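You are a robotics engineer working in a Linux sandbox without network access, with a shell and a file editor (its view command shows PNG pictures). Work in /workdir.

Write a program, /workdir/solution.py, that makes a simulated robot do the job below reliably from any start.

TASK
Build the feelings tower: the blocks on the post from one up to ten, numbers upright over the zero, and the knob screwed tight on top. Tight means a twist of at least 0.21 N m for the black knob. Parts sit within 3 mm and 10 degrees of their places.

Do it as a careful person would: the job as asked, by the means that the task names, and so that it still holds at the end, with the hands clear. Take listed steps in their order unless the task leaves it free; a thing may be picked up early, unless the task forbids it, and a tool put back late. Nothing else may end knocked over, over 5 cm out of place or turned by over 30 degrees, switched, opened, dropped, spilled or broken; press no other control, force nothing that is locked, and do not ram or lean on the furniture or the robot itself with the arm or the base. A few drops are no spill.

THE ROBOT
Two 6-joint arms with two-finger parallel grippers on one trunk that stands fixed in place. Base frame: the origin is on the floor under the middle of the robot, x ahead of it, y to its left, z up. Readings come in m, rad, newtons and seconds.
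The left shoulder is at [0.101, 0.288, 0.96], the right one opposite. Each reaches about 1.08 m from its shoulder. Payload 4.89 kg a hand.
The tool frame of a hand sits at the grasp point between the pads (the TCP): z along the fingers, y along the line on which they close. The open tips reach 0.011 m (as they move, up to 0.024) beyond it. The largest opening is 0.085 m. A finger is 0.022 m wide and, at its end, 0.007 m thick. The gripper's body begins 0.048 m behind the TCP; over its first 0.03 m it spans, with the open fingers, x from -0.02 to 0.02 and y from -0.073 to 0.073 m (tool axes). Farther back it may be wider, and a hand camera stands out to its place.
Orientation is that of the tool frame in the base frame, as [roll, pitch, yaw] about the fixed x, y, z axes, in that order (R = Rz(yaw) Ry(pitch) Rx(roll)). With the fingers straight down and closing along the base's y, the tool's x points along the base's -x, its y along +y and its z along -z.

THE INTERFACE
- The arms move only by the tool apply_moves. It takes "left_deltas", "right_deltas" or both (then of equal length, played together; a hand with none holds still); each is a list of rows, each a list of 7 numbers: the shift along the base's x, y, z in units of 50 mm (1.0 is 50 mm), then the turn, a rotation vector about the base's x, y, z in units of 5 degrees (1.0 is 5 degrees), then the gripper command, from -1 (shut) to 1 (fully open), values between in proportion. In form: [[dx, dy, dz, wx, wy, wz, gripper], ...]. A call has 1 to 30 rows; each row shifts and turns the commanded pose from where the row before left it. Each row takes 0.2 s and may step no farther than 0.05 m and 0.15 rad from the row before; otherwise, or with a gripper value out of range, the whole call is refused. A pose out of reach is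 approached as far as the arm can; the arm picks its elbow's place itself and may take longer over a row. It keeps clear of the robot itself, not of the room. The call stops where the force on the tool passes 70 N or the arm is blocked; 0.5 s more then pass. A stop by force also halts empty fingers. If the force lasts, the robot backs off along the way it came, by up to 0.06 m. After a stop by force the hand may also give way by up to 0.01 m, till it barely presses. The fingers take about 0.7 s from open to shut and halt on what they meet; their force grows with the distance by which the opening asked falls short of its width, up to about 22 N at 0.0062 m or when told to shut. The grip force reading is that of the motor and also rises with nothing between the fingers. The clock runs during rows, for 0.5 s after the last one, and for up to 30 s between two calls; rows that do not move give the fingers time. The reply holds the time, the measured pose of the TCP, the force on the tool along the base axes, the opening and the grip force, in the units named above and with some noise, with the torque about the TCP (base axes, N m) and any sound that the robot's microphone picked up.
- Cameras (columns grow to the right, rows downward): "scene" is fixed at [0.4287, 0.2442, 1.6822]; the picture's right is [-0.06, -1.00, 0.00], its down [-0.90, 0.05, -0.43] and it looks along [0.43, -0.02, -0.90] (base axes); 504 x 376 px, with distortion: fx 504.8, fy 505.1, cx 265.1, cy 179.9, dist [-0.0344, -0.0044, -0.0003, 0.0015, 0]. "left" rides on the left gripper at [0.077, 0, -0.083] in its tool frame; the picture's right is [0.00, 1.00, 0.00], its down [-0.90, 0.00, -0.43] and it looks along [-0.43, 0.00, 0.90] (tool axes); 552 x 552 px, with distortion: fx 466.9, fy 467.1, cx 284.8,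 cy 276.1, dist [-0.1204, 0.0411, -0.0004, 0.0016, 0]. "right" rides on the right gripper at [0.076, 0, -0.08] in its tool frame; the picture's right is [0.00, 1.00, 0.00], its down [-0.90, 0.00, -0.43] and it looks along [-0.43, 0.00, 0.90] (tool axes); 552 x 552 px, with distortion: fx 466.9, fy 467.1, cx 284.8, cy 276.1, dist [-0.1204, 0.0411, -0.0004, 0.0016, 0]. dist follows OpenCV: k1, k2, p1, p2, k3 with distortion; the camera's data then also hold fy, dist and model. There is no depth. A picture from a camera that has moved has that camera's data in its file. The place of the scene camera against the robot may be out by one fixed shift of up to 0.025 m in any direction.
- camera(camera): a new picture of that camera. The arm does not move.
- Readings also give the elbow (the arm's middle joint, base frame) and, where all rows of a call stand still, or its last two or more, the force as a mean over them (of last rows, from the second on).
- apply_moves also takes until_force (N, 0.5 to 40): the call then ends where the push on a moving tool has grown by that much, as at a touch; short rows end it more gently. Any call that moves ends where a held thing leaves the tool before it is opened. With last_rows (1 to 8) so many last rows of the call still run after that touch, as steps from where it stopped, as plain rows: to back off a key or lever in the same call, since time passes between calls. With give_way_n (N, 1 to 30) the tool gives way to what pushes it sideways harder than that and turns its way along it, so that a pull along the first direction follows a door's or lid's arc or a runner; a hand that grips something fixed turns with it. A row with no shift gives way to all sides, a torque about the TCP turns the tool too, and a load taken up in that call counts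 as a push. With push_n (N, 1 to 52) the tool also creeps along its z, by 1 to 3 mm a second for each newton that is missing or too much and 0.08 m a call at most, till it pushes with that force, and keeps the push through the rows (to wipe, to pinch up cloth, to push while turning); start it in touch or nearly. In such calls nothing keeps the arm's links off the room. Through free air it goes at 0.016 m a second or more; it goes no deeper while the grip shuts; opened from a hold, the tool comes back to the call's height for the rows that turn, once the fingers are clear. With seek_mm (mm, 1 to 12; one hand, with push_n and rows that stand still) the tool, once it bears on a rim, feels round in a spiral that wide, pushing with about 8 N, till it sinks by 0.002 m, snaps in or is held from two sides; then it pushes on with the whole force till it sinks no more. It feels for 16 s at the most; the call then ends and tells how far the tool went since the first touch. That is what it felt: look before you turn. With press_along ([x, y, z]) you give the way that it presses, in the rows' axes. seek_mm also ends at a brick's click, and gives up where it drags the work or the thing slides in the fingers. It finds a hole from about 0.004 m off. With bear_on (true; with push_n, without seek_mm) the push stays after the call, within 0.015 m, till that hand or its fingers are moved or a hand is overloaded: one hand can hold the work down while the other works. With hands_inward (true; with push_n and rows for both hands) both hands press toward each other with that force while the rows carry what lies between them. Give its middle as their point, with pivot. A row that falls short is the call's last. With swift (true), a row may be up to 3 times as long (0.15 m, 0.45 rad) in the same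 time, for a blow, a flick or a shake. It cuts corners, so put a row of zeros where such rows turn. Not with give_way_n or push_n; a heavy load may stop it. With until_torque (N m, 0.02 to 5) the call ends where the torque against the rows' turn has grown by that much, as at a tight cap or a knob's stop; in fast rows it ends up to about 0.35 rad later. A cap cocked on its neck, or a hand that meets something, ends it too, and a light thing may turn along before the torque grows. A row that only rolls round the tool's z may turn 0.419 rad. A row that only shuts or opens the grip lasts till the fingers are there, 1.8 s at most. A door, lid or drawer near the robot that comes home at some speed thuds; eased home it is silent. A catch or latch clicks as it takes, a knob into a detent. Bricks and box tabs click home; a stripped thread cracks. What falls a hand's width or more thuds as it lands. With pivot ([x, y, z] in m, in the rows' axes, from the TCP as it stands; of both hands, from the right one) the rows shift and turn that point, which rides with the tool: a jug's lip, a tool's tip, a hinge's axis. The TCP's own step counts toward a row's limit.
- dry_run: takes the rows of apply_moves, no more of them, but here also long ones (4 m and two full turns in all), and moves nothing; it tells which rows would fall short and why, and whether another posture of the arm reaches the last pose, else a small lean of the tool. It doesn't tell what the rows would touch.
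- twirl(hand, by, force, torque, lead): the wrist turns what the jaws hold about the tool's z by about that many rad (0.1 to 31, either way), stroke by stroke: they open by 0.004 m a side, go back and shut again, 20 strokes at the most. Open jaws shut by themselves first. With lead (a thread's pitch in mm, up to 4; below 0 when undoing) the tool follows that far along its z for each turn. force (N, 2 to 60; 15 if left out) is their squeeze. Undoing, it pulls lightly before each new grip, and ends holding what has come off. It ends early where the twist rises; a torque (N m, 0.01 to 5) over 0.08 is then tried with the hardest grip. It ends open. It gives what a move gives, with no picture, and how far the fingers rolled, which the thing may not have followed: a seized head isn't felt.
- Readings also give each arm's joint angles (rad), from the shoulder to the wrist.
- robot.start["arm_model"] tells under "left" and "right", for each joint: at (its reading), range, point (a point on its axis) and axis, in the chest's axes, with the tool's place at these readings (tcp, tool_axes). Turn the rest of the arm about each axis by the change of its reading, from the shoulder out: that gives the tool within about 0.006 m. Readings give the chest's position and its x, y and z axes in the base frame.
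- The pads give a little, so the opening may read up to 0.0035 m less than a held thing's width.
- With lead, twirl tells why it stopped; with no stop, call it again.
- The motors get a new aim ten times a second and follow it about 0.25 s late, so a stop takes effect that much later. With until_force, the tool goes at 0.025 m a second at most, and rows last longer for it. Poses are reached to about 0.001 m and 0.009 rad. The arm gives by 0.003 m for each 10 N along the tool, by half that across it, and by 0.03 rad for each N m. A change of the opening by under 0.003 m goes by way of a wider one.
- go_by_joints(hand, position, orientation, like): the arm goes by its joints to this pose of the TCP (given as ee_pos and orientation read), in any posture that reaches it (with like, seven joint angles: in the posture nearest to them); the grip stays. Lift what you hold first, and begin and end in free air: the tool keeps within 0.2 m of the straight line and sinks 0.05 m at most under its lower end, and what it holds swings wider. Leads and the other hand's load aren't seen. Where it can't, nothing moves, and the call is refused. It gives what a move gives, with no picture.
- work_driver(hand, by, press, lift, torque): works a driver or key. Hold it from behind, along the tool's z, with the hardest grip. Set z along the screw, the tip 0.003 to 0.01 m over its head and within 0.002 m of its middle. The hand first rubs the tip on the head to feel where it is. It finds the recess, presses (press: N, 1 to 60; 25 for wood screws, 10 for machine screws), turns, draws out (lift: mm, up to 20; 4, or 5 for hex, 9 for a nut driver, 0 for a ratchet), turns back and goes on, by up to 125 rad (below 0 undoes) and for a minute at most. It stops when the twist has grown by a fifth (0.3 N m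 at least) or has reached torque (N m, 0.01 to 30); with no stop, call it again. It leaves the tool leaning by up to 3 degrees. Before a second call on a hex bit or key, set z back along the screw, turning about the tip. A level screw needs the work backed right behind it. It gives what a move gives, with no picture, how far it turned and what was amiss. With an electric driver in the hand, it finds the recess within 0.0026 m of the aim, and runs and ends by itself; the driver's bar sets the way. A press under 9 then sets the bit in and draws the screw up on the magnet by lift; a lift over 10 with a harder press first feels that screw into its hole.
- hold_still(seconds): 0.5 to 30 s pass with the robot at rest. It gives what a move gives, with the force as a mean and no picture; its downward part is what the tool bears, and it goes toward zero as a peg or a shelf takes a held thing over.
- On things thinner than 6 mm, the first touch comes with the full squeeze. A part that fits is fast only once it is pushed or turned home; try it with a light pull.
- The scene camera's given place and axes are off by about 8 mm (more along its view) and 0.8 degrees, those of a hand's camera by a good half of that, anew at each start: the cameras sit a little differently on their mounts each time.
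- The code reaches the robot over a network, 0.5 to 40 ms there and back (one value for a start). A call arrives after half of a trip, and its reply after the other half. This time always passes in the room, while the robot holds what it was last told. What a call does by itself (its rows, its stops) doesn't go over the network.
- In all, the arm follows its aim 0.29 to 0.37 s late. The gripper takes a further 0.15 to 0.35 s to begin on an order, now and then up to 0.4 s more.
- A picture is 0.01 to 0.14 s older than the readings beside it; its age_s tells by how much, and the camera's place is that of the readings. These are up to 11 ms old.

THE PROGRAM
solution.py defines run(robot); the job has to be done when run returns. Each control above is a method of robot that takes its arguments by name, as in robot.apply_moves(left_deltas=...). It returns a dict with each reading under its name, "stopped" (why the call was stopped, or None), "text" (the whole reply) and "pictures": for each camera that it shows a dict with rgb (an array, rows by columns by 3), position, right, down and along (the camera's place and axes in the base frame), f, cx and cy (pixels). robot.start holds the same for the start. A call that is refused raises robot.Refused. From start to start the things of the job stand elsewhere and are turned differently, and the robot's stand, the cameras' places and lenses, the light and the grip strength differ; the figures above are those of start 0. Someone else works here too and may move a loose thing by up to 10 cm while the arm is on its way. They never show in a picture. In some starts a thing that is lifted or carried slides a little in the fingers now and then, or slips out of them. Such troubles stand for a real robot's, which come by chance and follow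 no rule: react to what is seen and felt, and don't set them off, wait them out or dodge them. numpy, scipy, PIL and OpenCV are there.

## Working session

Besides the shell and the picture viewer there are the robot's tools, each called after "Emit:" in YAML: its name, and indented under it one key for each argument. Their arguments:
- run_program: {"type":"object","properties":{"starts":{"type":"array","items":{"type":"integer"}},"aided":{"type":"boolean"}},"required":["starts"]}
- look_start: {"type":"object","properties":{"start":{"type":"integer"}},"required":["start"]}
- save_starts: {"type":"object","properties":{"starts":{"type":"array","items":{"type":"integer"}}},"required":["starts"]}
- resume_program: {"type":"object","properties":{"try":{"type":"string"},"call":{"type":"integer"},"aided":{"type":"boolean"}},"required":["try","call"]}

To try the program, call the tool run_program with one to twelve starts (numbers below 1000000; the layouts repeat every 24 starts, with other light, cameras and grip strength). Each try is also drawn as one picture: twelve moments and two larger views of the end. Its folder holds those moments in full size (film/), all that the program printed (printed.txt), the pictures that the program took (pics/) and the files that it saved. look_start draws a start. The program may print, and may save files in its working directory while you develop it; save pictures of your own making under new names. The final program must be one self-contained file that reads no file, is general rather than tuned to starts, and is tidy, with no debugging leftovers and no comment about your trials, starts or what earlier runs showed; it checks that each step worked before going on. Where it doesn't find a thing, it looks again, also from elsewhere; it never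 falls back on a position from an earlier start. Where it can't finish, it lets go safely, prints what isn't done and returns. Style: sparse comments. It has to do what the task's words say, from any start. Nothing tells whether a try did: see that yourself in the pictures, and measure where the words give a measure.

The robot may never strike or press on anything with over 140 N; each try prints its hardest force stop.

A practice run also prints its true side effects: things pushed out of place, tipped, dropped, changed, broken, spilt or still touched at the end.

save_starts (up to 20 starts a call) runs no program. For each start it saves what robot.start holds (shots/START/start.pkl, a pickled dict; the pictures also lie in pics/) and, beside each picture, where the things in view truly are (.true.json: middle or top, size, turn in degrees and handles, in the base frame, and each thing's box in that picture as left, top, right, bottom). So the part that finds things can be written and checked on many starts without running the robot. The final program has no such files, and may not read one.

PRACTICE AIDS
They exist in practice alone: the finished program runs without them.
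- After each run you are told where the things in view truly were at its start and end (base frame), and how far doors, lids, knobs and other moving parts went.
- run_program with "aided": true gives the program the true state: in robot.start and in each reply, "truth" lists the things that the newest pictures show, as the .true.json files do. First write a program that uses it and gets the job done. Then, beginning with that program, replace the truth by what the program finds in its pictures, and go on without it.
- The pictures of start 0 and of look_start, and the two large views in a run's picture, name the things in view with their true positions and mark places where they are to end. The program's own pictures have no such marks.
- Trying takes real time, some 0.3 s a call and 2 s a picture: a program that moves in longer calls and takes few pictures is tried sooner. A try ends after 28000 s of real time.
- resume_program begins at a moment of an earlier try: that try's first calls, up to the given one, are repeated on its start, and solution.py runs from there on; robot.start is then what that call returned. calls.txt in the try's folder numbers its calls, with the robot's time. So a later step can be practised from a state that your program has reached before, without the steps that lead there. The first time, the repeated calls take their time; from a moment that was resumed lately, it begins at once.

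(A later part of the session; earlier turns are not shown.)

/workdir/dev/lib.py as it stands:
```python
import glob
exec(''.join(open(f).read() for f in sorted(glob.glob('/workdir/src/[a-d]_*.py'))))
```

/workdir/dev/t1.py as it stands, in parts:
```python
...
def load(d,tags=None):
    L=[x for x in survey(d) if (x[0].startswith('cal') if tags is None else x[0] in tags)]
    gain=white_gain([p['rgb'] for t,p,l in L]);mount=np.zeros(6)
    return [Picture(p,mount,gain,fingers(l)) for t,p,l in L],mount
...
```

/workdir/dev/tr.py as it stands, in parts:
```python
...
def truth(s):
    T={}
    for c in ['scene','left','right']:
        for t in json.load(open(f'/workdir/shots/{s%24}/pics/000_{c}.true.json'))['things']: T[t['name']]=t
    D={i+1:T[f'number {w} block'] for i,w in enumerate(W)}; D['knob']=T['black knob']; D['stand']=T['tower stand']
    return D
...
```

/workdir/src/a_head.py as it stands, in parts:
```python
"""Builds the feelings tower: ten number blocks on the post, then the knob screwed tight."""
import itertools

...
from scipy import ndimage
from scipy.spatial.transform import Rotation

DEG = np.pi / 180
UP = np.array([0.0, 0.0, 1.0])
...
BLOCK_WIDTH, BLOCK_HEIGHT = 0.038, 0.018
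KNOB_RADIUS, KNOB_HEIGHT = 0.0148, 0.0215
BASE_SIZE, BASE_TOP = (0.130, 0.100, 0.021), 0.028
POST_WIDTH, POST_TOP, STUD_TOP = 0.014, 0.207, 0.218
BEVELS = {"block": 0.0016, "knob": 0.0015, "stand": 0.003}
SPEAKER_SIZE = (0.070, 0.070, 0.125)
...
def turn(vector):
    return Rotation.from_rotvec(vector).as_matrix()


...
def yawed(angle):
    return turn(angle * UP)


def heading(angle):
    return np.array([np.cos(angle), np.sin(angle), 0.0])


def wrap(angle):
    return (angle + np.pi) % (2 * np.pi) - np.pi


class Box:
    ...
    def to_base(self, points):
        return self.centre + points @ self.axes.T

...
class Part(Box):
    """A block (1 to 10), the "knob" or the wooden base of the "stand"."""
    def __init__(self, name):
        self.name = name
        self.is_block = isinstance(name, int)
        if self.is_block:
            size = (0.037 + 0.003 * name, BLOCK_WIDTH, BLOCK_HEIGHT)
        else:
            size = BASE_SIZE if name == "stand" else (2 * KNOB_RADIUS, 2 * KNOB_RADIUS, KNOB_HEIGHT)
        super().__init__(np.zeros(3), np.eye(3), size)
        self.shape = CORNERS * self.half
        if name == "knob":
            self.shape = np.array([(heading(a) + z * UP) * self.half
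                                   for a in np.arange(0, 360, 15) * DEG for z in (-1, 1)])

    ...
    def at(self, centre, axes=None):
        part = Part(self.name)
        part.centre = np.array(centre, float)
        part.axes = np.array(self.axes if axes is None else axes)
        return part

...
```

View /workdir/runs/005_start0/film.png

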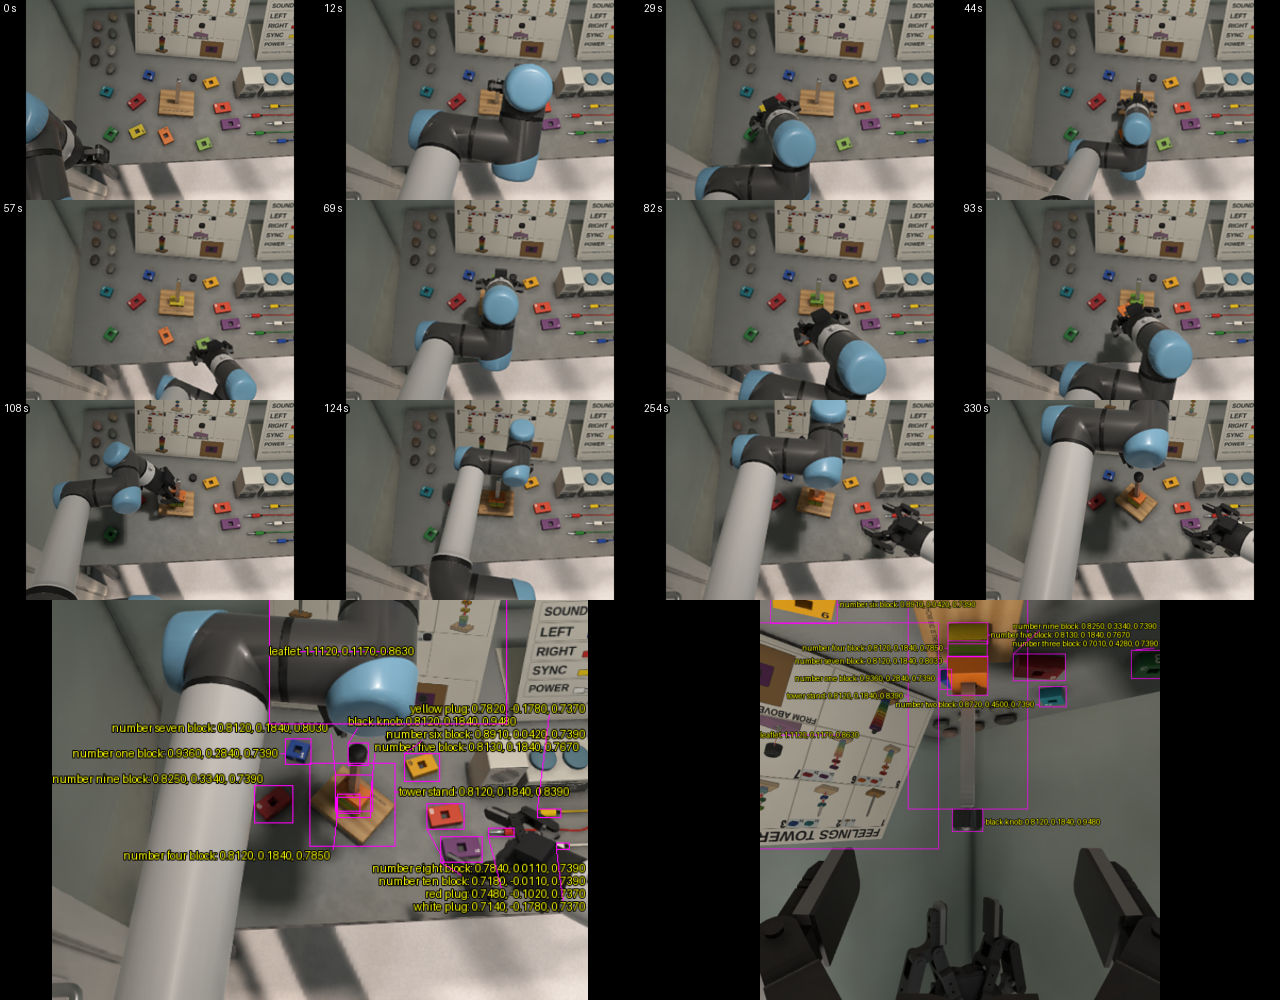

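```bash
cd /workdir; python - <<'E'
import re
s=open('src/a_head.py').read()
s=s.replace('''            self.shape = np.array([(heading(a) + z * UP) * self.half
                                   for a in np.arange(0, 360, 15) * DEG for z in (-1, 1)])''','''            self.shape = np.array([(r * heading(a) + z * UP) * self.half for a in np.arange(0, 360, 15) * DEG
                                   for r, z in ((1, -1), (1, 0.72), (0.83, 1))])''')
s=s.replace('"knob": 0.0015','"knob": 0.0005')
open('src/a_head.py','w').write(s)
E
cat dev/t7.py; python dev/t7.py
```

```text
import sys;sys.path.insert(0,'dev')
from t1 import *; from viz import *
import pickle
tags=['cal0','cal1','cal2','cal3','cal4','fivepre','fivehover','fiveleft','knobpre','knobnear','knobgrasp','knoblift','knobhover']
L=[x for x in survey('runs/005_start0') if x[0] in tags and x[1]['position'][1]>-.02];print([x[0] for x in L])
gain=white_gain([p['rgb'] for t,p,l in L[:5]]);mount=np.zeros(6);pics=[Picture(p,mount,gain,[]) for t,p,l in L]
table,tracks=solve(pics[:6],mount)
k=Part('knob').at([.918,.11,table+.01075]);print(fit(k,pics[:10])[0],k.centre)
ims=[crop(k,pics[i],gamma=.55) for i in(1,2,6,7,8,9,10)]
for i in (11,12):
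    l=L[i][2];l0=L[10][2];ims.append(crop(k.at(k.centre+np.array(l['left_ee_pos'])-l0['left_ee_pos']),pics[i],gamma=.55))
C=pickle.load(open('dev/cal.pkl','rb'));pics,mount=load('runs/006_start19');mount[:]=C[19][0];k=Part('knob').at(truth(19)['knob']['centre']);fit(k,pics);ims.append(crop(k,pics[0],gamma=.55))
sheet(ims,5)
['cal0', 'cal1', 'cal2', 'cal3', 'cal4', 'fivepre', 'fivehover', 'fiveleft', 'knobpre', 'knobnear', 'knobgrasp', 'knoblift', 'knobhover']
0.8055555555555556 [0.91740093 0.11034158 0.74052349]
```

View /workdir/v/a.png

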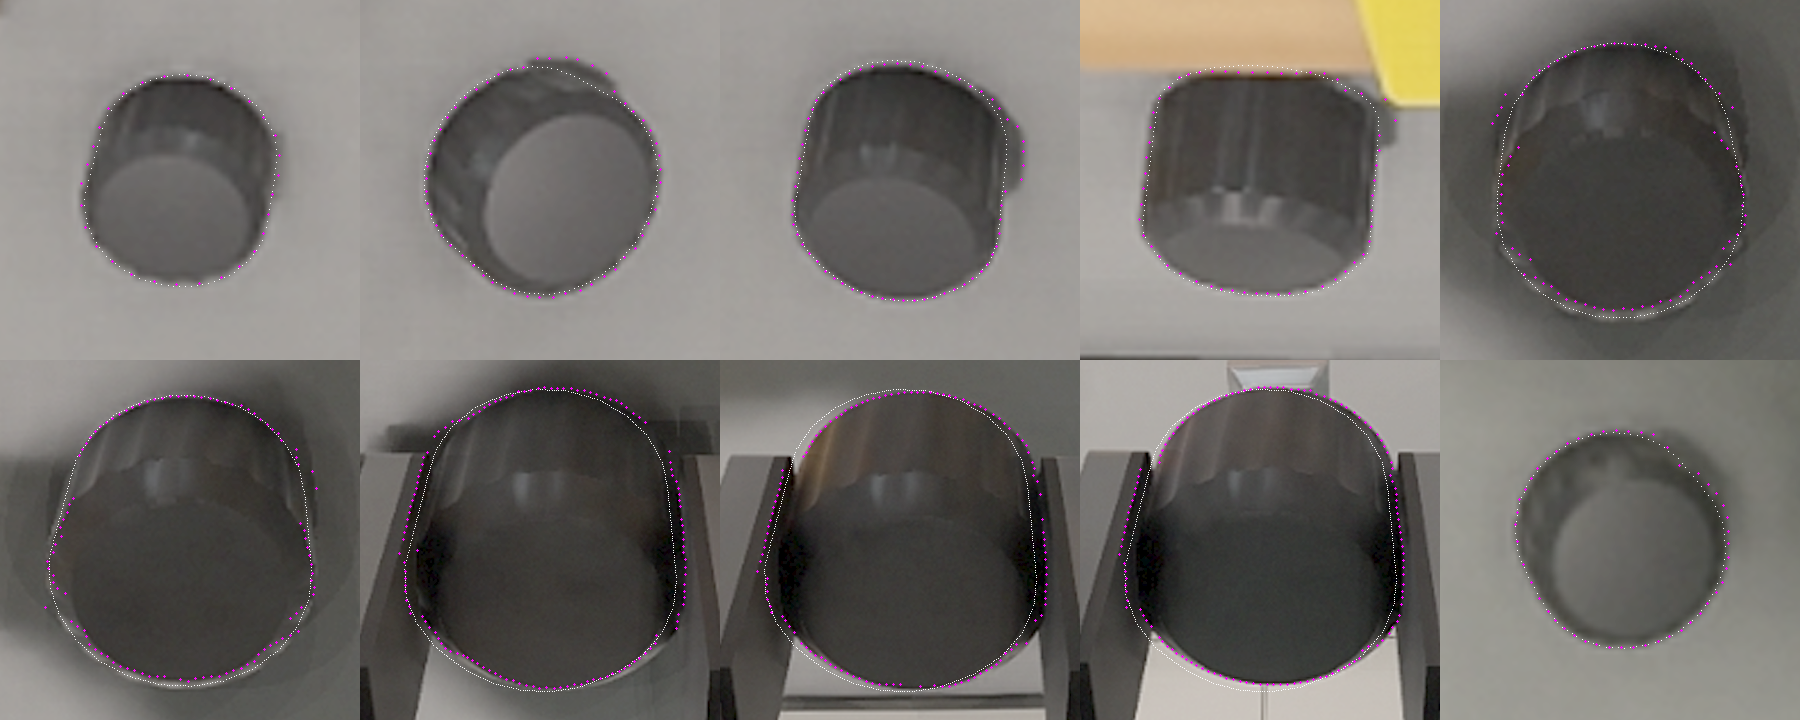

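```bash
cd /workdir; python - <<'E'
import json
for s in range(24):
    T={}
    for c in ['scene','left','right']:
        for t in json.load(open(f'shots/{s}/pics/000_{c}.true.json'))['things']: T[t['name']]=t
    if s==0:
        for k,t in T.items():
            if 'block' not in k: print(k,{a:b for a,b in t.items() if a not in('box','name')})
    print(s,[(k[:9],T[k]['centre'][:2],T[k].get('yaw')) for k in ('leaflet','red plug','tower stand','black knob') if k in T])
E
```

```text
tower stand {'centre': [0.808, 0.182, 0.839], 'size': [0.13, 0.1, 0.218], 'yaw': -97.0, 'tilt': 0, 'foot_top_z': [0.73, 0.948]}
black knob {'centre': [0.918, 0.11, 0.741], 'size': [0.03, 0.029, 0.022], 'yaw': 51.0, 'tilt': 0, 'foot_top_z': [0.73, 0.751]}
blue plug {'centre': [0.646, -0.178, 0.737], 'size': [0.015, 0.015, 0.07], 'yaw': 0.0, 'tilt': 90, 'foot_top_z': [0.729, 0.746]}
green plug {'centre': [0.68, -0.102, 0.737], 'size': [0.015, 0.015, 0.07], 'yaw': 0.0, 'tilt': 90, 'foot_top_z': [0.729, 0.746]}
white plug {'centre': [0.714, -0.178, 0.737], 'size': [0.015, 0.015, 0.07], 'yaw': 0.0, 'tilt': 90, 'foot_top_z': [0.729, 0.746]}
red plug {'centre': [0.748, -0.102, 0.737], 'size': [0.015, 0.015, 0.07], 'yaw': 0.0, 'tilt': 90, 'foot_top_z': [0.729, 0.746]}
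0 [('red plug', [0.748, -0.102], 0.0), ('tower sta', [0.808, 0.182], -97.0), ('black kno', [0.918, 0.11], 51.0)]
1 [('tower sta', [0.837, 0.175], -178.0), ('black kno', [0.91, 0.377], -106.0)]
2 [('red plug', [0.748, -0.102], 0.0), ('tower sta', [0.806, 0.146], 4.0), ('black kno', [0.825, 0.27], -72.0)]
3 [('tower sta', [0.808, 0.234], -90.0), ('black kno', [0.797, 0.497], 143.0)]
4 [('red plug', [0.748, -0.052], 0.0), ('tower sta', [0.793, 0.202], -94.0), ('black kno', [0.901, 0.205], 136.0)]
5 [('tower sta', [0.824, 0.22], -80.0), ('black kno', [0.637, 0.327], -70.0)]
6 [('red plug', [0.748, -0.102], 0.0), ('tower sta', [0.805, 0.16], -90.0), ('black kno', [0.738, 0.277], 107.0)]
7 [('red plug', [0.748, -0.052], 0.0), ('tower sta', [0.809, 0.24], -92.0), ('black kno', [0.745, 0.376], 60.0)]
8 [('red plug', [0.748, -0.052], 0.0), ('tower sta', [0.798, 0.215], -87.0), ('black kno', [0.859, 0.09], 89.0)]
9 [('red plug', [0.748, -0.052], 0.0), ('tower sta', [0.808, 0.203], -174.0), ('black kno', [0.916, 0.329], -31.0)]
10 [('red plug', [0.748, -0.102], 0.0), ('tower sta', [0.788, 0.166], -95.0), ('black kno', [0.904, 0.237], 164.0)]
11 [('red plug', [0.748, -0.052], 0.0), ('tower sta', [0.816, 0.261], -142.0), ('black kno', [0.723, 0.401], 0.0)]
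12 [('tower sta', [0.808, 0.198], 95.0), ('black kno', [0.812, 0.32], 75.0)]
13 [('red plug', [0.748, -0.002], 0.0), ('tower sta', [0.85, 0.287], -67.0), ('black kno', [0.79, 0.502], -63.0)]
14 [('red plug', [0.748, -0.052], 0.0), ('tower sta', [0.788, 0.214], -75.0), ('black kno', [0.653, 0.315], -121.0)]
15 [('red plug', [0.748, -0.052], 0.0), ('tower sta', [0.875, 0.225], 18.0), ('black kno', [0.904, 0.369], 48.0)]
16 [('tower sta', [0.81, 0.302], -90.0), ('black kno', [0.833, 0.559], 17.0)]
17 [('red plug', [0.748, -0.052], 0.0), ('tower sta', [0.796, 0.204], -90.0), ('black kno', [0.905, 0.354], 25.0)]
18 [('red plug', [0.748, -0.052], 1.0), ('tower sta', [0.811, 0.224], 156.0), ('black kno', [0.649, 0.509], -82.0)]
19 [('red plug', [0.748, -0.052], 1.0), ('tower sta', [0.871, 0.221], -3.0), ('black kno', [0.738, 0.433], -131.0)]
20 [('red plug', [0.748, -0.102], 0.0), ('tower sta', [0.805, 0.16], -90.0), ('black kno', [0.897, 0.449], -77.0)]
21 [('red plug', [0.748, -0.052], 0.0), ('tower sta', [0.897, 0.192], -172.0), ('black kno', [0.914, 0.335], -74.0)]
22 [('red plug', [0.748, -0.052], 0.0), ('tower sta', [0.809, 0.235], -101.0), ('black kno', [0.864, 0.412], -97.0)]
23 [('tower sta', [0.797, 0.307], -175.0), ('black kno', [0.735, 0.621], 81.0)]
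```

```bash
cd /workdir; cat > src/c_plan.py <<'E'


# ---------------------------------------------------------------- planning
# A pose is (x, y, z, azimuth, tilt): the fingers lean by tilt from straight down toward
# the azimuth and close along a level line.

UPPER_ARM, FOREARM, WRIST_SIDE, WRIST_LINK, HAND_LENGTH = 0.425, 0.392, 0.134, 0.100, 0.242
STRETCH_LIMIT, ROLL_LIMIT = 0.811, 163 * DEG
METRIC = np.array([1, 1, 1, 0.12, 0.25])
GRASP_TILTS = np.array([38, 35, 43, 0, 12, 24, -12, -24, -38, -50, 50]) * DEG
LOOK_HEIGHT, FINGER_ROOM = 0.06, 0.018


def tool_axes(poses):
    poses = np.asarray(poses)
    cos, sin, level, lean = (f(poses[..., i]) for i in (3, 4) for f in (np.cos, np.sin))
    return np.stack([np.stack([-cos * level, -sin * level, -lean], -1),
                     np.stack([-sin, cos, 0 * cos], -1),
                     np.stack([cos * lean, sin * lean, -level], -1)], -1)


def shifted(pose, shift):
    return np.r_[pose[:3] + shift, pose[3:]]


def raised(pose, height):
    return shifted(pose, height * UP)


def between(start, end, step):
    count = int(np.linalg.norm((end - start) * METRIC) / step) + 2
    return start + np.linspace(0, 1, count)[:, None] * (end - start)


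def tip_reach(opening):
    """How far the fingertips stand beyond the TCP."""
    return np.sqrt(0.0572 ** 2 - (opening / 2 - 0.0049) ** 2) - 0.0325


def hand_balls(opening):
    """The gripper and its camera as rows of (x, y, z, radius) in tool axes."""
    tip, pad = tip_reach(opening), opening / 2
    half = [(x, pad + 0.005, tip - 0.005, 0.005) for x in (-0.0065, 0.0065)]
    half += [(x, pad + 0.0065, tip - back, 0.0075) for x in (-0.005, 0.005) for back in (0.014, 0.026)]
    half += [(0, pad + 0.011, tip - 0.046, 0.019), (0, pad / 2 + 0.034, -0.052, 0.019),
             (0, 0.051, -0.075, 0.022), (0, 0.02, -0.07, 0.024),
             (0.079, 0.006, -0.092, 0.013), (0.085, 0.006, -0.104, 0.013)]
    middle = [(0.055, 0, -0.105, 0.018), (-0.036, 0, -0.1, 0.023)]
    middle += [(0, 0, z, 0.041) for z in (-0.11, -0.135, -0.16, -0.19)]
    return np.vstack([half, np.array(half) * [1, -1, 1, 1], middle])


class Arm:
    def __init__(self, start, hand):
        self.side = 1 if hand == "left" else -1
        self.base = (np.array(start["chest position"])
                     + np.array(start["arm_model"][hand]["point"][0]) @ np.array(start["chest axes"]))

    def bearing(self, points):
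        """The azimuth of the arm's plane when its wrist is at these points."""
        x, y = np.moveaxis(points[..., :2] - self.base[:2], -1, 0)
        return np.arctan2(y, x) + self.side * np.arcsin(WRIST_SIDE / np.maximum(np.hypot(x, y), 0.2))

    def pose(self, position, azimuth, tilt):
        """The pose with its azimuth within the wrist's range."""
        pose = np.r_[position, azimuth, tilt]
        bearing = self.bearing(pose[:3] - HAND_LENGTH * tool_axes(pose)[:, 2])
        pose[3] = bearing + wrap(azimuth - bearing)
        return pose

    def pose_of(self, position, axes):
        azimuth = np.arctan2(-axes[0, 1], axes[1, 1])
        return self.pose(position, azimuth, np.arctan2(axes[:, 2] @ heading(azimuth), -axes[2, 2]))

    def balls(self, poses, hand):
        """Centres and radii of balls that cover hand and arm, and which poses are in reach."""
        axes = tool_axes(poses)
        along = axes[..., 2]
        wrist = poses[:, :3] - HAND_LENGTH * along
        bearing = self.bearing(wrist)
        ahead = np.stack([np.cos(bearing), np.sin(bearing), 0 * bearing], 1)
        left = np.cross(UP, ahead)
        link = np.cross(along, left)
        link /= np.linalg.norm(link, axis=1, keepdims=True)
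        knee = wrist - WRIST_LINK * link
        out = self.side * left
        end = knee + WRIST_SIDE * out
        far, high = ((end - self.base) * ahead).sum(1), end[:, 2] - self.base[2]
        stretch = np.hypot(far, high)
        bend = (UPPER_ARM ** 2 + stretch ** 2 - FOREARM ** 2) / (2 * UPPER_ARM * stretch)
        slope = np.arctan2(high, far) + np.arccos(np.clip(bend, -1, 1))
        elbow = self.base + UPPER_ARM * (np.cos(slope)[:, None] * ahead + np.sin(slope)[:, None] * UP)
        arm = [wrist + 0.03 * along, wrist - 0.015 * along, knee + 0.045 * link, knee - 0.015 * link,
               end - 0.07 * out, end + 0.005 * out, end + 0.3 * (elbow - end), end + 0.6 * (elbow - end), elbow]
        centres = np.concatenate([poses[:, None, :3] + hand[:, :3] @ axes.transpose(0, 2, 1), np.stack(arm, 1)], 1)
        radii = np.r_[hand[:, 3], [0.052] * 8, 0.065]
        reached = (stretch < STRETCH_LIMIT) & (far > 0.2) & (np.abs(poses[:, 3] - bearing) < ROLL_LIMIT)
        return centres, radii, reached


class Balls:
    """An obstacle made of balls: the other arm."""

    def __init__(self, centres, radii):
        large = radii > 0.012
        self.centres, self.radii = centres[large], radii[large]

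    def distance(self, points):
        apart = cdist(points.reshape(-1, 3), self.centres) - self.radii
        return apart.min(1).reshape(points.shape[:-1])


class Hold:
    """Where a part sits in the hand."""

    def __init__(self, part, position, axes):
        self.part = part.at((part.centre - position) @ axes, axes.T @ part.axes)
        self.width = 2 * (KNOB_RADIUS if part.name == "knob" else np.abs(self.part.axes[1]) @ part.half)

    def placed(self, position, axes):
        return self.part.at(position + axes @ self.part.centre, axes @ self.part.axes)

    def balls(self):
        radius = 0.008
        grid = np.array(list(itertools.product((-1, 0, 1), (-1, 0, 1), (0,))))
        centres = self.part.to_base(grid * (self.part.half - radius + 0.001))
        return np.c_[centres, np.full(len(centres), radius)]

    def pose_for(self, arm, face, centre, azimuth):
        """The pose that puts the part's centre there, with that face (own axes) on top."""
        up = self.part.axes @ face
        tilt = np.arctan2(-up[0], -up[2])
        return arm.pose(centre - tool_axes([0, 0, 0, azimuth, tilt]) @ self.part.centre, azimuth, tilt)


class Scene:
    """What is known of the table."""

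    def __init__(self):
        self.table = 0.73
        self.loose = {}
        self.stand = None
        self.stacked = 0
        self.speaker = self.sheet = self.wall = None

    def seat(self, name):
        """The part at its place in the tower."""
        height = BASE_TOP + BLOCK_HEIGHT * (name - 0.5) if name != "knob" else STUD_TOP
        return Part(name).at([*self.stand.centre[:2], self.table + height], self.stand.axes)

    def post(self):
        centre = [*self.stand.centre[:2], self.table + (BASE_TOP + STUD_TOP) / 2]
        return Box(centre, self.stand.axes, (POST_WIDTH, POST_WIDTH, STUD_TOP - BASE_TOP))

    def tower(self):
        return [self.post()] + [self.seat(n + 1) for n in range(self.stacked)] if self.stand else []

    def things(self):
        """Everything that can hide a part."""
        return [box for box in (*self.loose.values(), self.stand, self.speaker, *self.tower()) if box]

    def obstacles(self, without=None):
        """Pairs of a box and the distance to keep from it."""
        pairs = [(part, 0.003) for name, part in self.loose.items() if name != without]
        pairs += [(self.stand, 0.0)] + [(box, 0.004 if i == 0 else 0.0) for i, box in enumerate(self.tower())]
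        pairs += [(self.sheet, 0.008), (self.speaker, 0.006)]
        if self.wall:
            pairs += [(Box([0.6, self.wall + 0.505, 1], np.eye(3), (3, 1, 3)), 0.012),
                      (Box([0.44, self.wall, 1.02], np.eye(3), (0.16, 0.07, 0.14)), 0.01)]
        if self.speaker:
            x, y, _ = self.speaker.centre
            pairs += [(Box([x + 0.1, y - 0.335, self.table], np.eye(3), (0.3, 0.6, 0.15)), 0.005),
                      (Box([x - 0.15, y - 0.29, self.table], np.eye(3), (0.22, 0.6, 0.036)), 0.003)]
        return [pair for pair in pairs if pair[0]]

    def free_spots(self, part, near):
        """Places on the table where the part can lie in any turn, the nearest first."""
        ys = np.arange(self.speaker.centre[1] + 0.1, self.wall - 0.09, 0.02)
        spots = np.array([near[:2], *itertools.product(np.arange(0.67, 0.93, 0.02), ys)])
        spots = np.c_[spots, np.full(len(spots), self.table + 0.01)]
        room = np.min([box.distance(spots) for box, _ in self.obstacles(part.name)], 0) - np.linalg.norm(part.half)
        cost = np.linalg.norm(spots[:, :2] - near[:2], axis=1) - 2 * np.minimum(room, 0.035)
        chosen = []
        for spot in spots[np.argsort(cost)][room[np.argsort(cost)] > 0.008]:
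            if all(np.linalg.norm(spot - other) > 0.035 for other in chosen):
                chosen.append(spot)
        return chosen


class Planner:
    def __init__(self, scene, arm):
        self.scene, self.arm = scene, arm
        self.other_arm = None
        self.random = np.random.default_rng(0)

    def room(self, poses, opening, hold=None, without=None):
        """The clearance to spare at each pose, below zero where it cannot be taken."""
        hand = hand_balls(opening)
        centres, radii, reached = self.arm.balls(np.atleast_2d(poses), np.vstack([hand, hold.balls()]) if hold else hand)
        room = (centres[..., 2] - radii).min(1) - self.scene.table + 0.008 * (opening < 1)
        for box, margin in self.scene.obstacles(without) + [(self.other_arm, 0.02)] * bool(self.other_arm):
            room = np.minimum(room, (box.distance(centres) - radii).min(1) - margin)
        return np.where(reached, room, -1.0)

    def route(self, start, goal, opening, hold=None):
        """Corners of a short free path, or None."""
        def room(poses):
            return self.room(poses, opening, hold)

        ends = np.array([start, goal])
        for slope, tries in ((0.2, 100), (0.05, 200), (0.0, 400)):
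            tight = room(ends) - 0.001

            def free(poses):
                apart = np.linalg.norm((poses[:, None] - ends) * METRIC, axis=2)
                return room(poses) > np.minimum((tight + slope * apart).min(1), 0.025).clip(min=tight.min().clip(max=0))

            if free(between(start, goal, 0.012)).all():
                return [goal]
            nodes = self._waypoints(start, goal, tries)
            nodes = np.vstack([ends, nodes[free(nodes)]])
            apart = cdist(nodes * METRIC, nodes * METRIC)
            queue, paths = [(0.0, 0.0, 0, 0)], {}
            for _ in range(6 * tries):
                if not queue:
                    break
                _, length, node, parent = heapq.heappop(queue)
                if node in paths or (node and not free(between(nodes[parent], nodes[node], 0.012)).all()):
                    continue
                paths[node] = paths[parent] + [nodes[node]] if node else []
                if node == 1:
                    return paths[node]
                for other in np.r_[1, np.argsort(apart[node] + 0.6 * apart[1])[:25]]:
                    so_far = length + apart[node, other] + 0.02
                    heapq.heappush(queue, (so_far + 1.3 * apart[other, 1], so_far, other, node))
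        return None

    def _waypoints(self, start, goal, count):
        top = self.scene.table + STUD_TOP + 0.06
        fixed = [np.r_[end[:2] - back * heading(end[3])[:2], max(end[2] + lift, height), end[3:]]
                 for end in (start, goal) for back in (0, 0.05) for lift, height in ((0.03, 0), (0.08, 0), (0, top))]
        shares = self.random.uniform(size=(count, 5))
        spread = self.random.normal(size=(count, 5)) * [0.06, 0.06, 0.0, 0.4, 0.2]
        spread[:, 2] = self.random.uniform(size=count) * (top + 0.05 - min(start[2], goal[2]))
        loose = start + shares * (goal - start) + spread
        loose[:, 2] = np.minimum(loose[:, 2], max(top + 0.05, start[2], goal[2]))
        loose[:, 4] = loose[:, 4].clip(-55 * DEG, 55 * DEG)
        return np.vstack([fixed, loose])

    def grasp(self, part, azimuth, tilt):
        """The pose with the fingertips at the part's centre, or deeper where the table allows."""
        along = tool_axes([0, 0, 0, azimuth, tilt])[:, 2]
        width = Hold(part, part.centre, tool_axes([0, 0, 0, azimuth, tilt])).width
        depth = min((part.half[2] - 0.002 - 0.011 * abs(np.sin(tilt))) / np.cos(tilt), 0.008)
        if part.axes[2, 2] < 0.9:
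            depth = -0.001
        return self.arm.pose(part.centre + (depth - tip_reach(width)) * along, azimuth, tilt)

    def grasps(self, part, tilts=GRASP_TILTS):
        """Free grasps of a lying part as (pose, hold, clearance)."""
        if part.name == "knob" and abs(part.axes[2, 2]) > 0.9:
            azimuths = self.arm.bearing(part.centre) + np.arange(-150, 151, 30) * DEG
        else:
            level = [axis for axis in part.axes.T if abs(axis[2]) < 0.5]
            if part.name == "knob":
                level = [np.cross(UP, part.axes[:, 2])]
            azimuths = [np.arctan2(-sign * axis[0], sign * axis[1]) for axis in level for sign in (1, -1)]
        found = []
        for azimuth in azimuths:
            poses = np.array([self.grasp(part, azimuth, tilt) for tilt in tilts])
            holds = [Hold(part, pose[:3], tool_axes(pose)) for pose in poses]
            opening = min(holds[0].width + FINGER_ROOM, 0.085)
            column = np.array([raised(pose, h) for pose in poses for h in np.linspace(0, LOOK_HEIGHT, 4)])
            rooms = self.room(column, opening, without=part.name).reshape(len(poses), -1).min(1)
            found += [grasp for grasp in zip(poses, holds, rooms) if grasp[2] > 0]
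        return found

    def mounting(self, hold):
        """The pose that seats the held part in the tower and its clearance, or None."""
        seat = self.scene.seat(hold.part.name)
        if abs(hold.part.axes[1, 2]) > 0.3:
            return None
        if seat.is_block:
            closing = seat.axes @ hold.part.axes[1]
            azimuths = [np.arctan2(-closing[0], closing[1])]
        else:
            azimuths = [self.arm.bearing(seat.centre)]
        pose = hold.pose_for(self.arm, UP, seat.centre, azimuths[0])
        if not seat.is_block and abs(pose[4]) > 3 * DEG:
            return None
        hover = raised(pose, self.scene.table + STUD_TOP + 0.008 + seat.half[2] - seat.centre[2])
        poses = [between(pose, hover, 0.03)]
        if seat.is_block:
            poses += [between(pose, self.withdrawn(pose), 0.03), [self.stood_back(hover)]]
        room = self.room(np.vstack(poses), min(hold.width + FINGER_ROOM, 0.085), without=seat.name).min()
        return (pose, hover, room) if room > -0.001 else None

    @staticmethod
    def withdrawn(pose):
        return shifted(pose, -0.075 * tool_axes(pose)[:, 2])

    @staticmethod
    def stood_back(hover):
        return shifted(hover, -0.09 * heading(hover[3]))

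    def direct_grasp(self, part):
        """The best grasp with which the part can go straight into the tower, or None."""
        options = []
        if part.axes[2, 2] > 0.9:
            for pose, hold, room in self.grasps(part, GRASP_TILTS[:3] if part.is_block else [0.0]):
                mounting = self.mounting(hold)
                if mounting:
                    ease = -0.002 * abs(pose[3] - self.arm.bearing(part.centre)) - 0.05 * abs(pose[4] - GRASP_TILTS[0])
                    options.append((min(room, 0.012) + ease, pose, hold))
        return max(options, key=lambda option: option[0])[1:] if options else None

    def laying(self, holds, near, fussy=True):
        """(index of a hold, pose) that lays the part down so that it is a step nearer to the tower."""
        part = holds[0].part
        faces = [sign * axis for axis in np.eye(3) for sign in (1, -1)]
        spots = self.scene.free_spots(part, near)[:14]
        for aim in ("ready", "facing") if fussy else ("upright", "any"):
            for spot in spots:
                bearing = self.arm.bearing(spot)
                for offset in np.array([0, 30, -30, 60, -60, 90, -90, 120, -120]) * DEG:
                    for index, hold in enumerate(holds):
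                        for face in [UP] if aim in ("ready", "upright") else self._sides(hold, faces):
                            pose = self._laying_pose(hold, face, spot, bearing + offset, aim)
                            if pose is not None:
                                return index, pose
        return None

    @staticmethod
    def _sides(hold, faces):
        if hold.part.is_block:
            return faces
        side = np.cross(hold.part.axes[1], UP)
        return [UP, -UP] + [sign * side / (np.linalg.norm(side) + 1e-9) for sign in (1, -1)]

    def _laying_pose(self, hold, face, spot, azimuth, aim):
        up = hold.part.axes @ face
        if abs(up[1]) > 0.3 or -up[2] < np.cos(54 * DEG):
            return None
        rise = (hold.part.shape @ face).max()
        pose = hold.pose_for(self.arm, face, np.r_[spot[:2], self.scene.table + rise], azimuth)
        laid = hold.placed(pose[:3], tool_axes(pose))
        if aim == "facing" and laid.axes[:, 2] @ heading(self.arm.bearing(spot)) > -0.8:
            return None
        column = between(pose, raised(pose, LOOK_HEIGHT), 0.03)
        if self.room(column, min(hold.width + FINGER_ROOM, 0.085), without=laid.name).min() < 0.003:
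            return None
        return None if aim == "ready" and not self.direct_grasp(laid) else pose

    def best_grasp(self, part):
        """A grasp that leads to the tower, at once or by way of laying the part down anew."""
        direct = self.direct_grasp(part)
        if direct:
            return direct
        grasps = self.grasps(part)
        grasps.sort(key=lambda g: 0.004 * abs(g[0][4]) + 0.002 * abs(g[0][3] - self.arm.bearing(part.centre))
                    - min(g[2], 0.012))
        if not grasps:
            return None
        holds = [hold for _, hold, _ in grasps]
        plan = self.laying(holds, part.centre) or self.laying(holds, part.centre, fussy=False)
        return plan and grasps[plan[0]][:2]
E
sed -i 's/^import itertools/import heapq\nimport itertools/; s/^from scipy.spatial.transform/from scipy.spatial.distance import cdist\nfrom scipy.spatial.transform/' src/a_head.py
cat > dev/p1.py <<'E'
import sys;sys.path.insert(0,'dev')
from lib import *; from tr import *; import time,pickle
OFF=dict(enumerate([0,.05,0,.1,.05,.05,0,.05,.05,.05,0,.05,0,.1,.05,.05,.15,.05,.05,.05,0,.05,.05,.15]))
def scene_of(s):
    T=truth(s);sc=Scene();o=OFF[s]
    for n,t in T.items():
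        p=Part(n);p=p.at([*t['centre'][:2],.73+p.rise()],yawed(t['yaw']*DEG))
        if n=='stand': sc.stand=p
        else: sc.loose[n]=p
    sc.wall=.568+o;sc.speaker=Box([.857,-.083+o,.73+.0625],np.eye(3),SPEAKER_SIZE)
    fx=max(1.0,max(p.centre[0] for p in sc.loose.values())+.04)
    ax=turn([0,20*DEG,0]);sc.sheet=Box(np.array([fx,.17+o,.73])+ax@[.098,0,.14],ax,(.2,.46,.34))
    return sc
if __name__=='__main__':
  for s in map(int,sys.argv[1:]) if sys.argv[1:] else range(24):
    sc=scene_of(s);st=pickle.load(open(f'shots/{s}/start.pkl','rb'));P=Planner(sc,Arm(st,'left'));out=[];t0=time.time()
    cur=np.array([.7,.2,1.05,0,0]);nv=0
    def go(goal,op,hold=None):
        global cur,nv
        r=P.route(cur,goal,op,hold)
        if r is None: out.append('NOROUTE')
        else: nv+=len(r)-1
        cur=goal
    for n in list(range(1,11))+['knob']:
        for k in range(4):
            part=sc.loose[n];g=P.best_grasp(part)
            if not g: out.append(f'{n}:NOGRASP');break
            pose,hold=g;go(raised(pose,LOOK_HEIGHT),hold.width+FINGER_ROOM);del sc.loose[n];m=P.mounting(hold)
            if m:
                go(P.stood_back(m[1]) if n!='knob' else m[1],hold.width,hold);cur=P.withdrawn(m[0]);out.append(f'{n}:{pose[3]/DEG:.0f}>{m[0][3]/DEG:.0f}'+('' if abs(pose[4]/DEG-38)<1 or n=='knob' else f'/{pose[4]/DEG:.0f}'));break
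            l=P.laying([hold],part.centre) or P.laying([hold],part.centre,False)
            go(raised(l[1],LOOK_HEIGHT),hold.width,hold);sc.loose[n]=hold.placed(l[1][:3],tool_axes(l[1]));out.append(f'[{pose[3]/DEG:.0f}/{pose[4]/DEG:.0f} {np.linalg.norm(sc.loose[n].centre-part.centre)*100:.0f}cm]')
        sc.loose.pop(n,None)
        if n!='knob': sc.stacked=n
    print(s,'t%.1f'%(time.time()-t0),'vias',nv,' '.join(out),flush=True)
E
timeout 550 python dev/p1.py
```

```text
0 t8.2 vias 22 1:-20>-7 [70/35 4cm] 2:133>-7 3:56>-7 4:15>-7 5:24>-7 6:NOGRASP 7:112>-7 8:-174>-7/-12 9:-51>83/0 10:93>83 [-101/38 7cm] knob:-15>-8
1 t2.6 vias 17 1:-5>-88 2:-1>2/43 [-103/-38 0cm] 3:51>2/43 4:63>-88 [75/0 2cm] 5:0>-88 6:NOGRASP 7:77>2 8:5>92/0 9:-24>2 10:92>-88 knob:6>-8
2 t2.8 vias 16 1:NOGRASP [71/0 0cm] 2:86>4 [80/0 0cm] 3:0>4 4:-13>4 5:116>-86/35 [30/0 2cm] 6:77>-86/35 7:59>-86/35 8:NOGRASP 9:26>4 10:80>-86/35 knob:-1>-10
3 t4.2 vias 22 [-149/-24 0cm] 1:-95>0 2:31>-90 3:69>0 4:26>0 5:-149>0 6:NOGRASP 7:119>0 8:-112>90/0 9:-77>90/0 10:NOGRASP knob:16>-4
4 t11.6 vias 22 1:NOGRASP 2:158>-94/35 [-76/-12 1cm] 3:1>86 4:-47>-4 5:108>86 6:-3>86 7:59>86 8:-85>86/0 9:14>-4 10:-24>-4 [25/-12 4cm] knob:-33>-6
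5 t5.2 vias 16 [-57/12 1cm] 1:14>10 [-104/-24 0cm] 2:49>10 [96/0 0cm] 3:37>10 4:-74>10/35 5:-141>10/35 6:-3>10 [-91/0 3cm] 7:86>10 8:NOGRASP 9:97>-80/0 10:98>10 knob:4>-5
6 t4.9 vias 18 [-106/0 1cm] 1:-63>0/35 2:-51>0 3:-6>0 4:102>-0 [-21/0 0cm] 5:4>0 [95/-12 0cm] 6:12>0 [-107/-50 0cm] 7:74>-0 8:-90>90/0 [77/35 0cm] 9:42>0 10:5>0 knob:-1>-9
7 t5.9 vias 20 1:NOGRASP 2:-100>88 3:129>88 4:82>-2 [104/0 1cm] 5:6>-2 6:-47>-2 [-3/0 1cm] 7:100>-2 8:94>-2 9:98>-92/24 10:31>-2 knob:8>-3
8 t6.4 vias 26 1:NOGRASP [-38/24 5cm] 2:23>3/35 3:1>3 4:-90>93/35 [164/0 3cm] 5:6>93/35 [-8/0 4cm] 6:-99>93/35 [-86/0 0cm] 7:2>93/35 8:-124>93/12 9:-94>93/0 10:67>3 knob:-14>-5
9 t5.7 vias 25 [-66/24 23cm] 1:-95>6 [-106/12 0cm] 2:-33>6 3:10>-84/35 4:43>-84/35 5:96>-84/35 [-98/0 9cm] 6:-16>6 7:75>-84/35 8:-6>-84/35 9:162>6 10:84>6 knob:3>-6
10 t3.1 vias 19 1:NOGRASP 2:52>-5 3:66>85 4:-13>-5 5:120>-5 [-145/12 0cm] 6:-17>85 [-70/0 0cm] 7:-1>85 8:-13>85 9:-45>85/0 10:99>-5 knob:-3>-9
11 t8.9 vias 29 [125/-24 1cm] 1:-46>-52/35 2:99>-52/35 3:-27>38 4:NOGRASP [96/43 0cm] 5:50>38/43 [-21/35 22cm] 6:-38>38 [84/0 1cm] 7:9>-52/35 8:71>-52/35 9:130>-52/35 10:-28>38 knob:10>-2
12 t12.0 vias 27 1:-84>5/35 [135/-38 24cm] 2:1>5 [62/12 2cm] 3:84>5 [-79/0 0cm] 4:-106>5 [-115/-12 0cm] 5:7>5/43 [-7/38 23cm] 6:137>5/35 [67/0 2cm] 7:6>5 8:101>-85/0 9:-128>5/0 10:54>-85/0 knob:3>-7
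13 t2.6 vias 15 [-18/0 1cm] 1:80>-67/35 2:91>23 3:22>-67/35 [-79/0 0cm] 4:-9>23 5:57>23 6:-45>23 7:-140>-67/35 8:-90>23 9:51>23 10:4>-67/35 knob:17>0
14 t3.9 vias 28 1:-16>15 2:57>-75/35 3:43>15 [-116/12 0cm] 4:-33>15/35 [86/0 0cm] 5:101>-75/35 6:65>-75/35 7:-14>15 8:-131>105/0 [-1/50 0cm] 9:-15>-75/35 10:59>15 knob:3>-6
15 t41.2 vias 17 1:NOGRASP [105/12 1cm] 2:102>18 3:30>18 4:73>18 5:48>18 6:-6>18 [-111/-38 2cm] [53/50 0cm] [53/50 0cm] [53/50 0cm] [-150/0 1cm] 8:-74>18 9:-106>18/0 10:61>18 knob:6>-4
16 t3.9 vias 27 1:10>0 2:8>90 3:63>-90 4:-49>90 5:14>0 [-102/12 1cm] 6:-38>90 7:-15>-90 8:-22>90 9:172>-90 10:-96>-90 knob:20>1
17 t2.2 vias 16 [9/0 0cm] 1:80>-90/35 [-85/0 0cm] 2:-93>90 3:61>-90/35 4:-81>-90/35 5:65>-90/35 6:NOGRASP 7:3>90 8:-13>0 9:31>0 10:16>0 knob:5>-6
18 t38.6 vias 19 1:NOGRASP 2:29>66 [49/0 0cm] 3:7>-24 4:-10>66 [124/35 0cm] 5:103>-24 [-35/24 4cm] 6:-100>66 7:2>-24 8:109>-24 9:-16>-24 10:NOGRASP [52/35 10cm] knob:13>-5
19 t43.8 vias 16 [110/-24 9cm] 1:-18>-3 2:110>-3 3:-145>-3 4:-27>-3 5:146>-3 [-16/24 24cm] 6:-165>-3/35 7:103>-3 8:90>-93/-12 [-127/-24 11cm] 9:9>-3 10:-177>-3 [-17/-12 4cm] knob:11>-5
20 t34.5 vias 26 [-87/24 0cm] 1:-1>-0 [86/35 7cm] 2:132>0 [167/-12 0cm] 3:63>0 [103/0 0cm] 4:-96>0 5:-25>-0 6:151>0 7:-151>-90/-38 8:-21>0 9:-90>0/-12 10:96>0 [71/24 8cm] knob:6>-9
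21 t4.2 vias 14 1:17>-82 [-67/0 0cm] 2:4>8 [-51/0 0cm] 3:7>8 4:-29>8/35 5:-59>8 6:-146>8 7:115>-82 [141/-24 15cm] 8:-46>-82 9:26>-82 10:86>-82 knob:3>-6
22 t6.8 vias 31 1:NOGRASP 2:85>79 3:-106>79/35 4:25>-11 5:101>-11 [-44/24 15cm] 6:-145>79/35 [-68/-38 0cm] 7:48>79 8:21>-11 9:-15>79 10:57>-11 knob:9>-4
23 t64.1 vias 16 1:-39>95 2:62>5 3:-8>5 4:13>-85 5:58>95 6:0>-85 7:12>95 8:44>-85/-12 9:-8>5 10:79>5 [28/50 7cm] knob:22>2
```

```bash
cd /workdir; cat > dev/p2.py <<'E'
import sys;sys.path.insert(0,'dev')
from p1 import *
def why(P,pose,op,without):
    col=np.array([raised(pose,h) for h in np.linspace(0,LOOK_HEIGHT,4)])
    c,r,ok=P.arm.balls(col,hand_balls(op));sc=P.scene
    if not ok.all(): return 'reach'
    best=(1,)
    for b,m in sc.obstacles(without):
        d=b.distance(c)-r-m;i=np.unravel_index(d.argmin(),d.shape)
        nm='spk' if b is sc.speaker else 'sheet' if b is sc.sheet else getattr(b,'name','wall' if b.half[2]>1 else 'post' if b.half[0]<.008 else 'deck' if b.half[1]>.2 else 'lever')
        best=min(best,(d.min(),str(nm),i[1]))
    return '%s.%d:%.0f'%(best[1],best[2],best[0]*1e3)
for a in sys.argv[1:]:
    s,n=a.split(':');s=int(s);n=int(n) if n!='k' else 'knob'
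    sc=scene_of(s);st=pickle.load(open(f'shots/{s}/start.pkl','rb'));P=Planner(sc,Arm(st,'left'))
    for k in range(1,n if n!='knob' else 11): del sc.loose[k]
    p=sc.loose[n];print(s,n,(p.centre-[0,OFF[s],0]).round(3)[:2],round(p.yaw/DEG))
    for k in range(4):
        az=p.yaw+k*90*DEG;o=[]
        for t in (-38,-20,0,12,24,38,50):
            g=P.grasp(p,az,t*DEG);o.append(why(P,g,Hold(p,g[:3],tool_axes(g)).width+FINGER_ROOM,n))
        if set(o)!={'reach'}: print('   %4.0f'%(g[3]/DEG),' '.join(o))
E
python dev/p2.py 0:6 1:6 2:1 2:8 3:6 3:10 4:1 5:8 7:1 8:1 10:1 11:4 15:1 17:6 18:1 18:10 22:1
```

```text
0 6 [0.891 0.042] 107
    107 post.32:-38 post.34:-21 post.35:-2 reach reach reach reach
   -163 spk.8:-4 post.35:-17 post.35:-4 reach reach reach reach
    -73 reach reach post.35:-2 post.34:-20 post.32:-27 post.32:-38 post.30:-21
     17 reach reach post.35:-4 post.35:-28 post.35:-5 spk.20:-4 8.22:-9
1 6 [0.893 0.02 ] -174
   -174 spk.8:-17 spk.8:-14 spk.8:-10 reach reach reach reach
    -84 reach reach post.34:-5 post.34:-4 post.32:-34 post.30:-11 stand.10:-19
      6 reach reach spk.20:-10 spk.20:-13 spk.20:-15 spk.20:-17 spk.20:-19
     96 post.30:-11 post.32:-27 spk.10:-16 reach reach reach reach
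2 1 [0.93  0.068] 65
    -25 reach reach reach post.34:-22 post.32:-33 post.30:-46 post.28:-34
2 8 [0.956 0.173] -86
    -86 reach reach reach sheet.6:-6 sheet.6:-5 sheet.7:-6 sheet.7:-9
      4 reach reach reach post.33:-19 post.32:-35 post.30:-46 post.29:-35
     94 sheet.19:-6 sheet.18:-5 reach reach reach reach reach
3 6 [ 0.917 -0.018] -41
    -41 reach reach reach spk.20:-24 spk.18:-12 post.31:-19 post.30:-23
     49 reach reach reach spk.10:-44 spk.24:-49 spk.26:-61 spk.26:-71
    139 post.31:-19 post.34:-21 reach reach reach reach reach
   -131 spk.26:-61 spk.25:-48 reach reach reach reach reach
3 10 [ 0.677 -0.047] -44
    -44 deck.12:-13 deck.12:-11 deck.12:-10 deck.12:-10 deck.12:-8 deck.12:-6 deck.12:-2
     46 deck.12:-6 deck.12:-9 deck.13:-13 deck.13:-12 deck.13:-12 deck.13:-12 deck.13:-13
    136 deck.1:-6 deck.1:-9 deck.1:-10 deck.1:-11 deck.1:-11 deck.1:-13 reach
   -134 deck.0:-12 deck.0:-12 deck.0:-13 deck.1:-9 deck.1:-8 deck.1:-6 post.31:-32
4 1 [ 0.941 -0.07 ] 15
     15 reach reach reach reach spk.24:-45 spk.26:-58 spk.26:-66
    105 post.34:-38 reach reach reach reach reach reach
   -165 spk.26:-58 reach reach reach reach reach reach
    -75 reach reach reach reach reach post.34:-38 post.33:-51
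5 8 [0.971 0.1  ] 87
     -3 reach reach reach post.34:-35 post.34:-25 post.30:-0 stand.10:-20
7 1 [0.928 0.023] 99
     99 post.33:-43 post.34:-29 reach reach reach reach reach
   -171 spk.8:-17 post.35:-34 reach reach reach reach reach
    -81 reach reach reach post.34:-7 post.34:-36 post.33:-43 post.33:-21
      9 reach reach reach post.35:-29 post.35:-22 spk.20:-17 spk.20:-19
8 1 [0.917 0.023] 101
    101 post.33:-31 post.34:-26 reach reach reach reach reach
   -169 spk.8:-19 post.35:-41 reach reach reach reach reach
    -79 reach reach reach post.34:-15 post.33:-33 post.33:-31 knob.17:-5
     11 reach reach reach post.35:-30 post.35:-28 spk.20:-19 spk.20:-22
10 1 [0.948 0.059] -133
   -133 spk.27:-10 reach reach reach reach reach reach
    -43 reach reach reach post.34:-14 post.33:-38 post.32:-53 post.30:-34
     47 reach reach reach reach reach spk.23:-22 spk.28:-43
    137 post.32:-53 post.33:-37 reach reach reach reach reach
11 4 [0.957 0.111] 74
    -16 reach reach reach post.34:-33 post.34:-22 post.31:-7 stand.11:-15
15 1 [ 0.97  -0.048] -138
    -48 reach reach reach reach post.35:-28 spk.20:-18 spk.19:-13
    132 spk.8:-18 reach reach reach reach reach reach
17 6 [0.927 0.058] 43
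     43 reach reach reach post.35:-11 post.35:-47 spk.23:-16 spk.28:-37
    133 post.31:-31 post.32:-28 reach reach reach reach reach
   -137 post.35:-14 post.35:-37 reach reach reach reach reach
    -47 reach reach reach post.34:-26 post.32:-45 post.31:-31 post.30:-28
18 1 [ 0.929 -0.031] 154
    -26 reach reach reach spk.20:-31 spk.20:-40 spk.19:-31 spk.18:-26
18 10 [ 0.632 -0.082] 90
     90 deck.0:-7 deck.13:-10 deck.13:-16 deck.13:-15 deck.13:-15 deck.13:-15 deck.13:-15
   -180 deck.0:-12 deck.0:-12 deck.0:-13 deck.1:-12 deck.1:-12 deck.1:-12 reach
    -90 deck.0:-15 deck.0:-15 deck.0:-16 deck.0:-12 deck.0:-9 deck.1:-7 deck.0:-5
     -0 deck.12:-12 deck.12:-12 deck.12:-13 deck.13:-12 deck.13:-12 deck.13:-12 deck.13:-13
22 1 [ 0.851 -0.005] -18
    -18 reach reach spk.20:-34 spk.19:-23 spk.18:-13 spk.18:-6 5.10:-10
     72 post.33:-28 post.34:-10 spk.22:-27 spk.24:-28 spk.26:-44 spk.26:-51 reach
   -108 spk.26:-51 spk.26:-41 spk.25:-20 post.35:-8 post.34:-19 post.33:-28 post.33:-54
```

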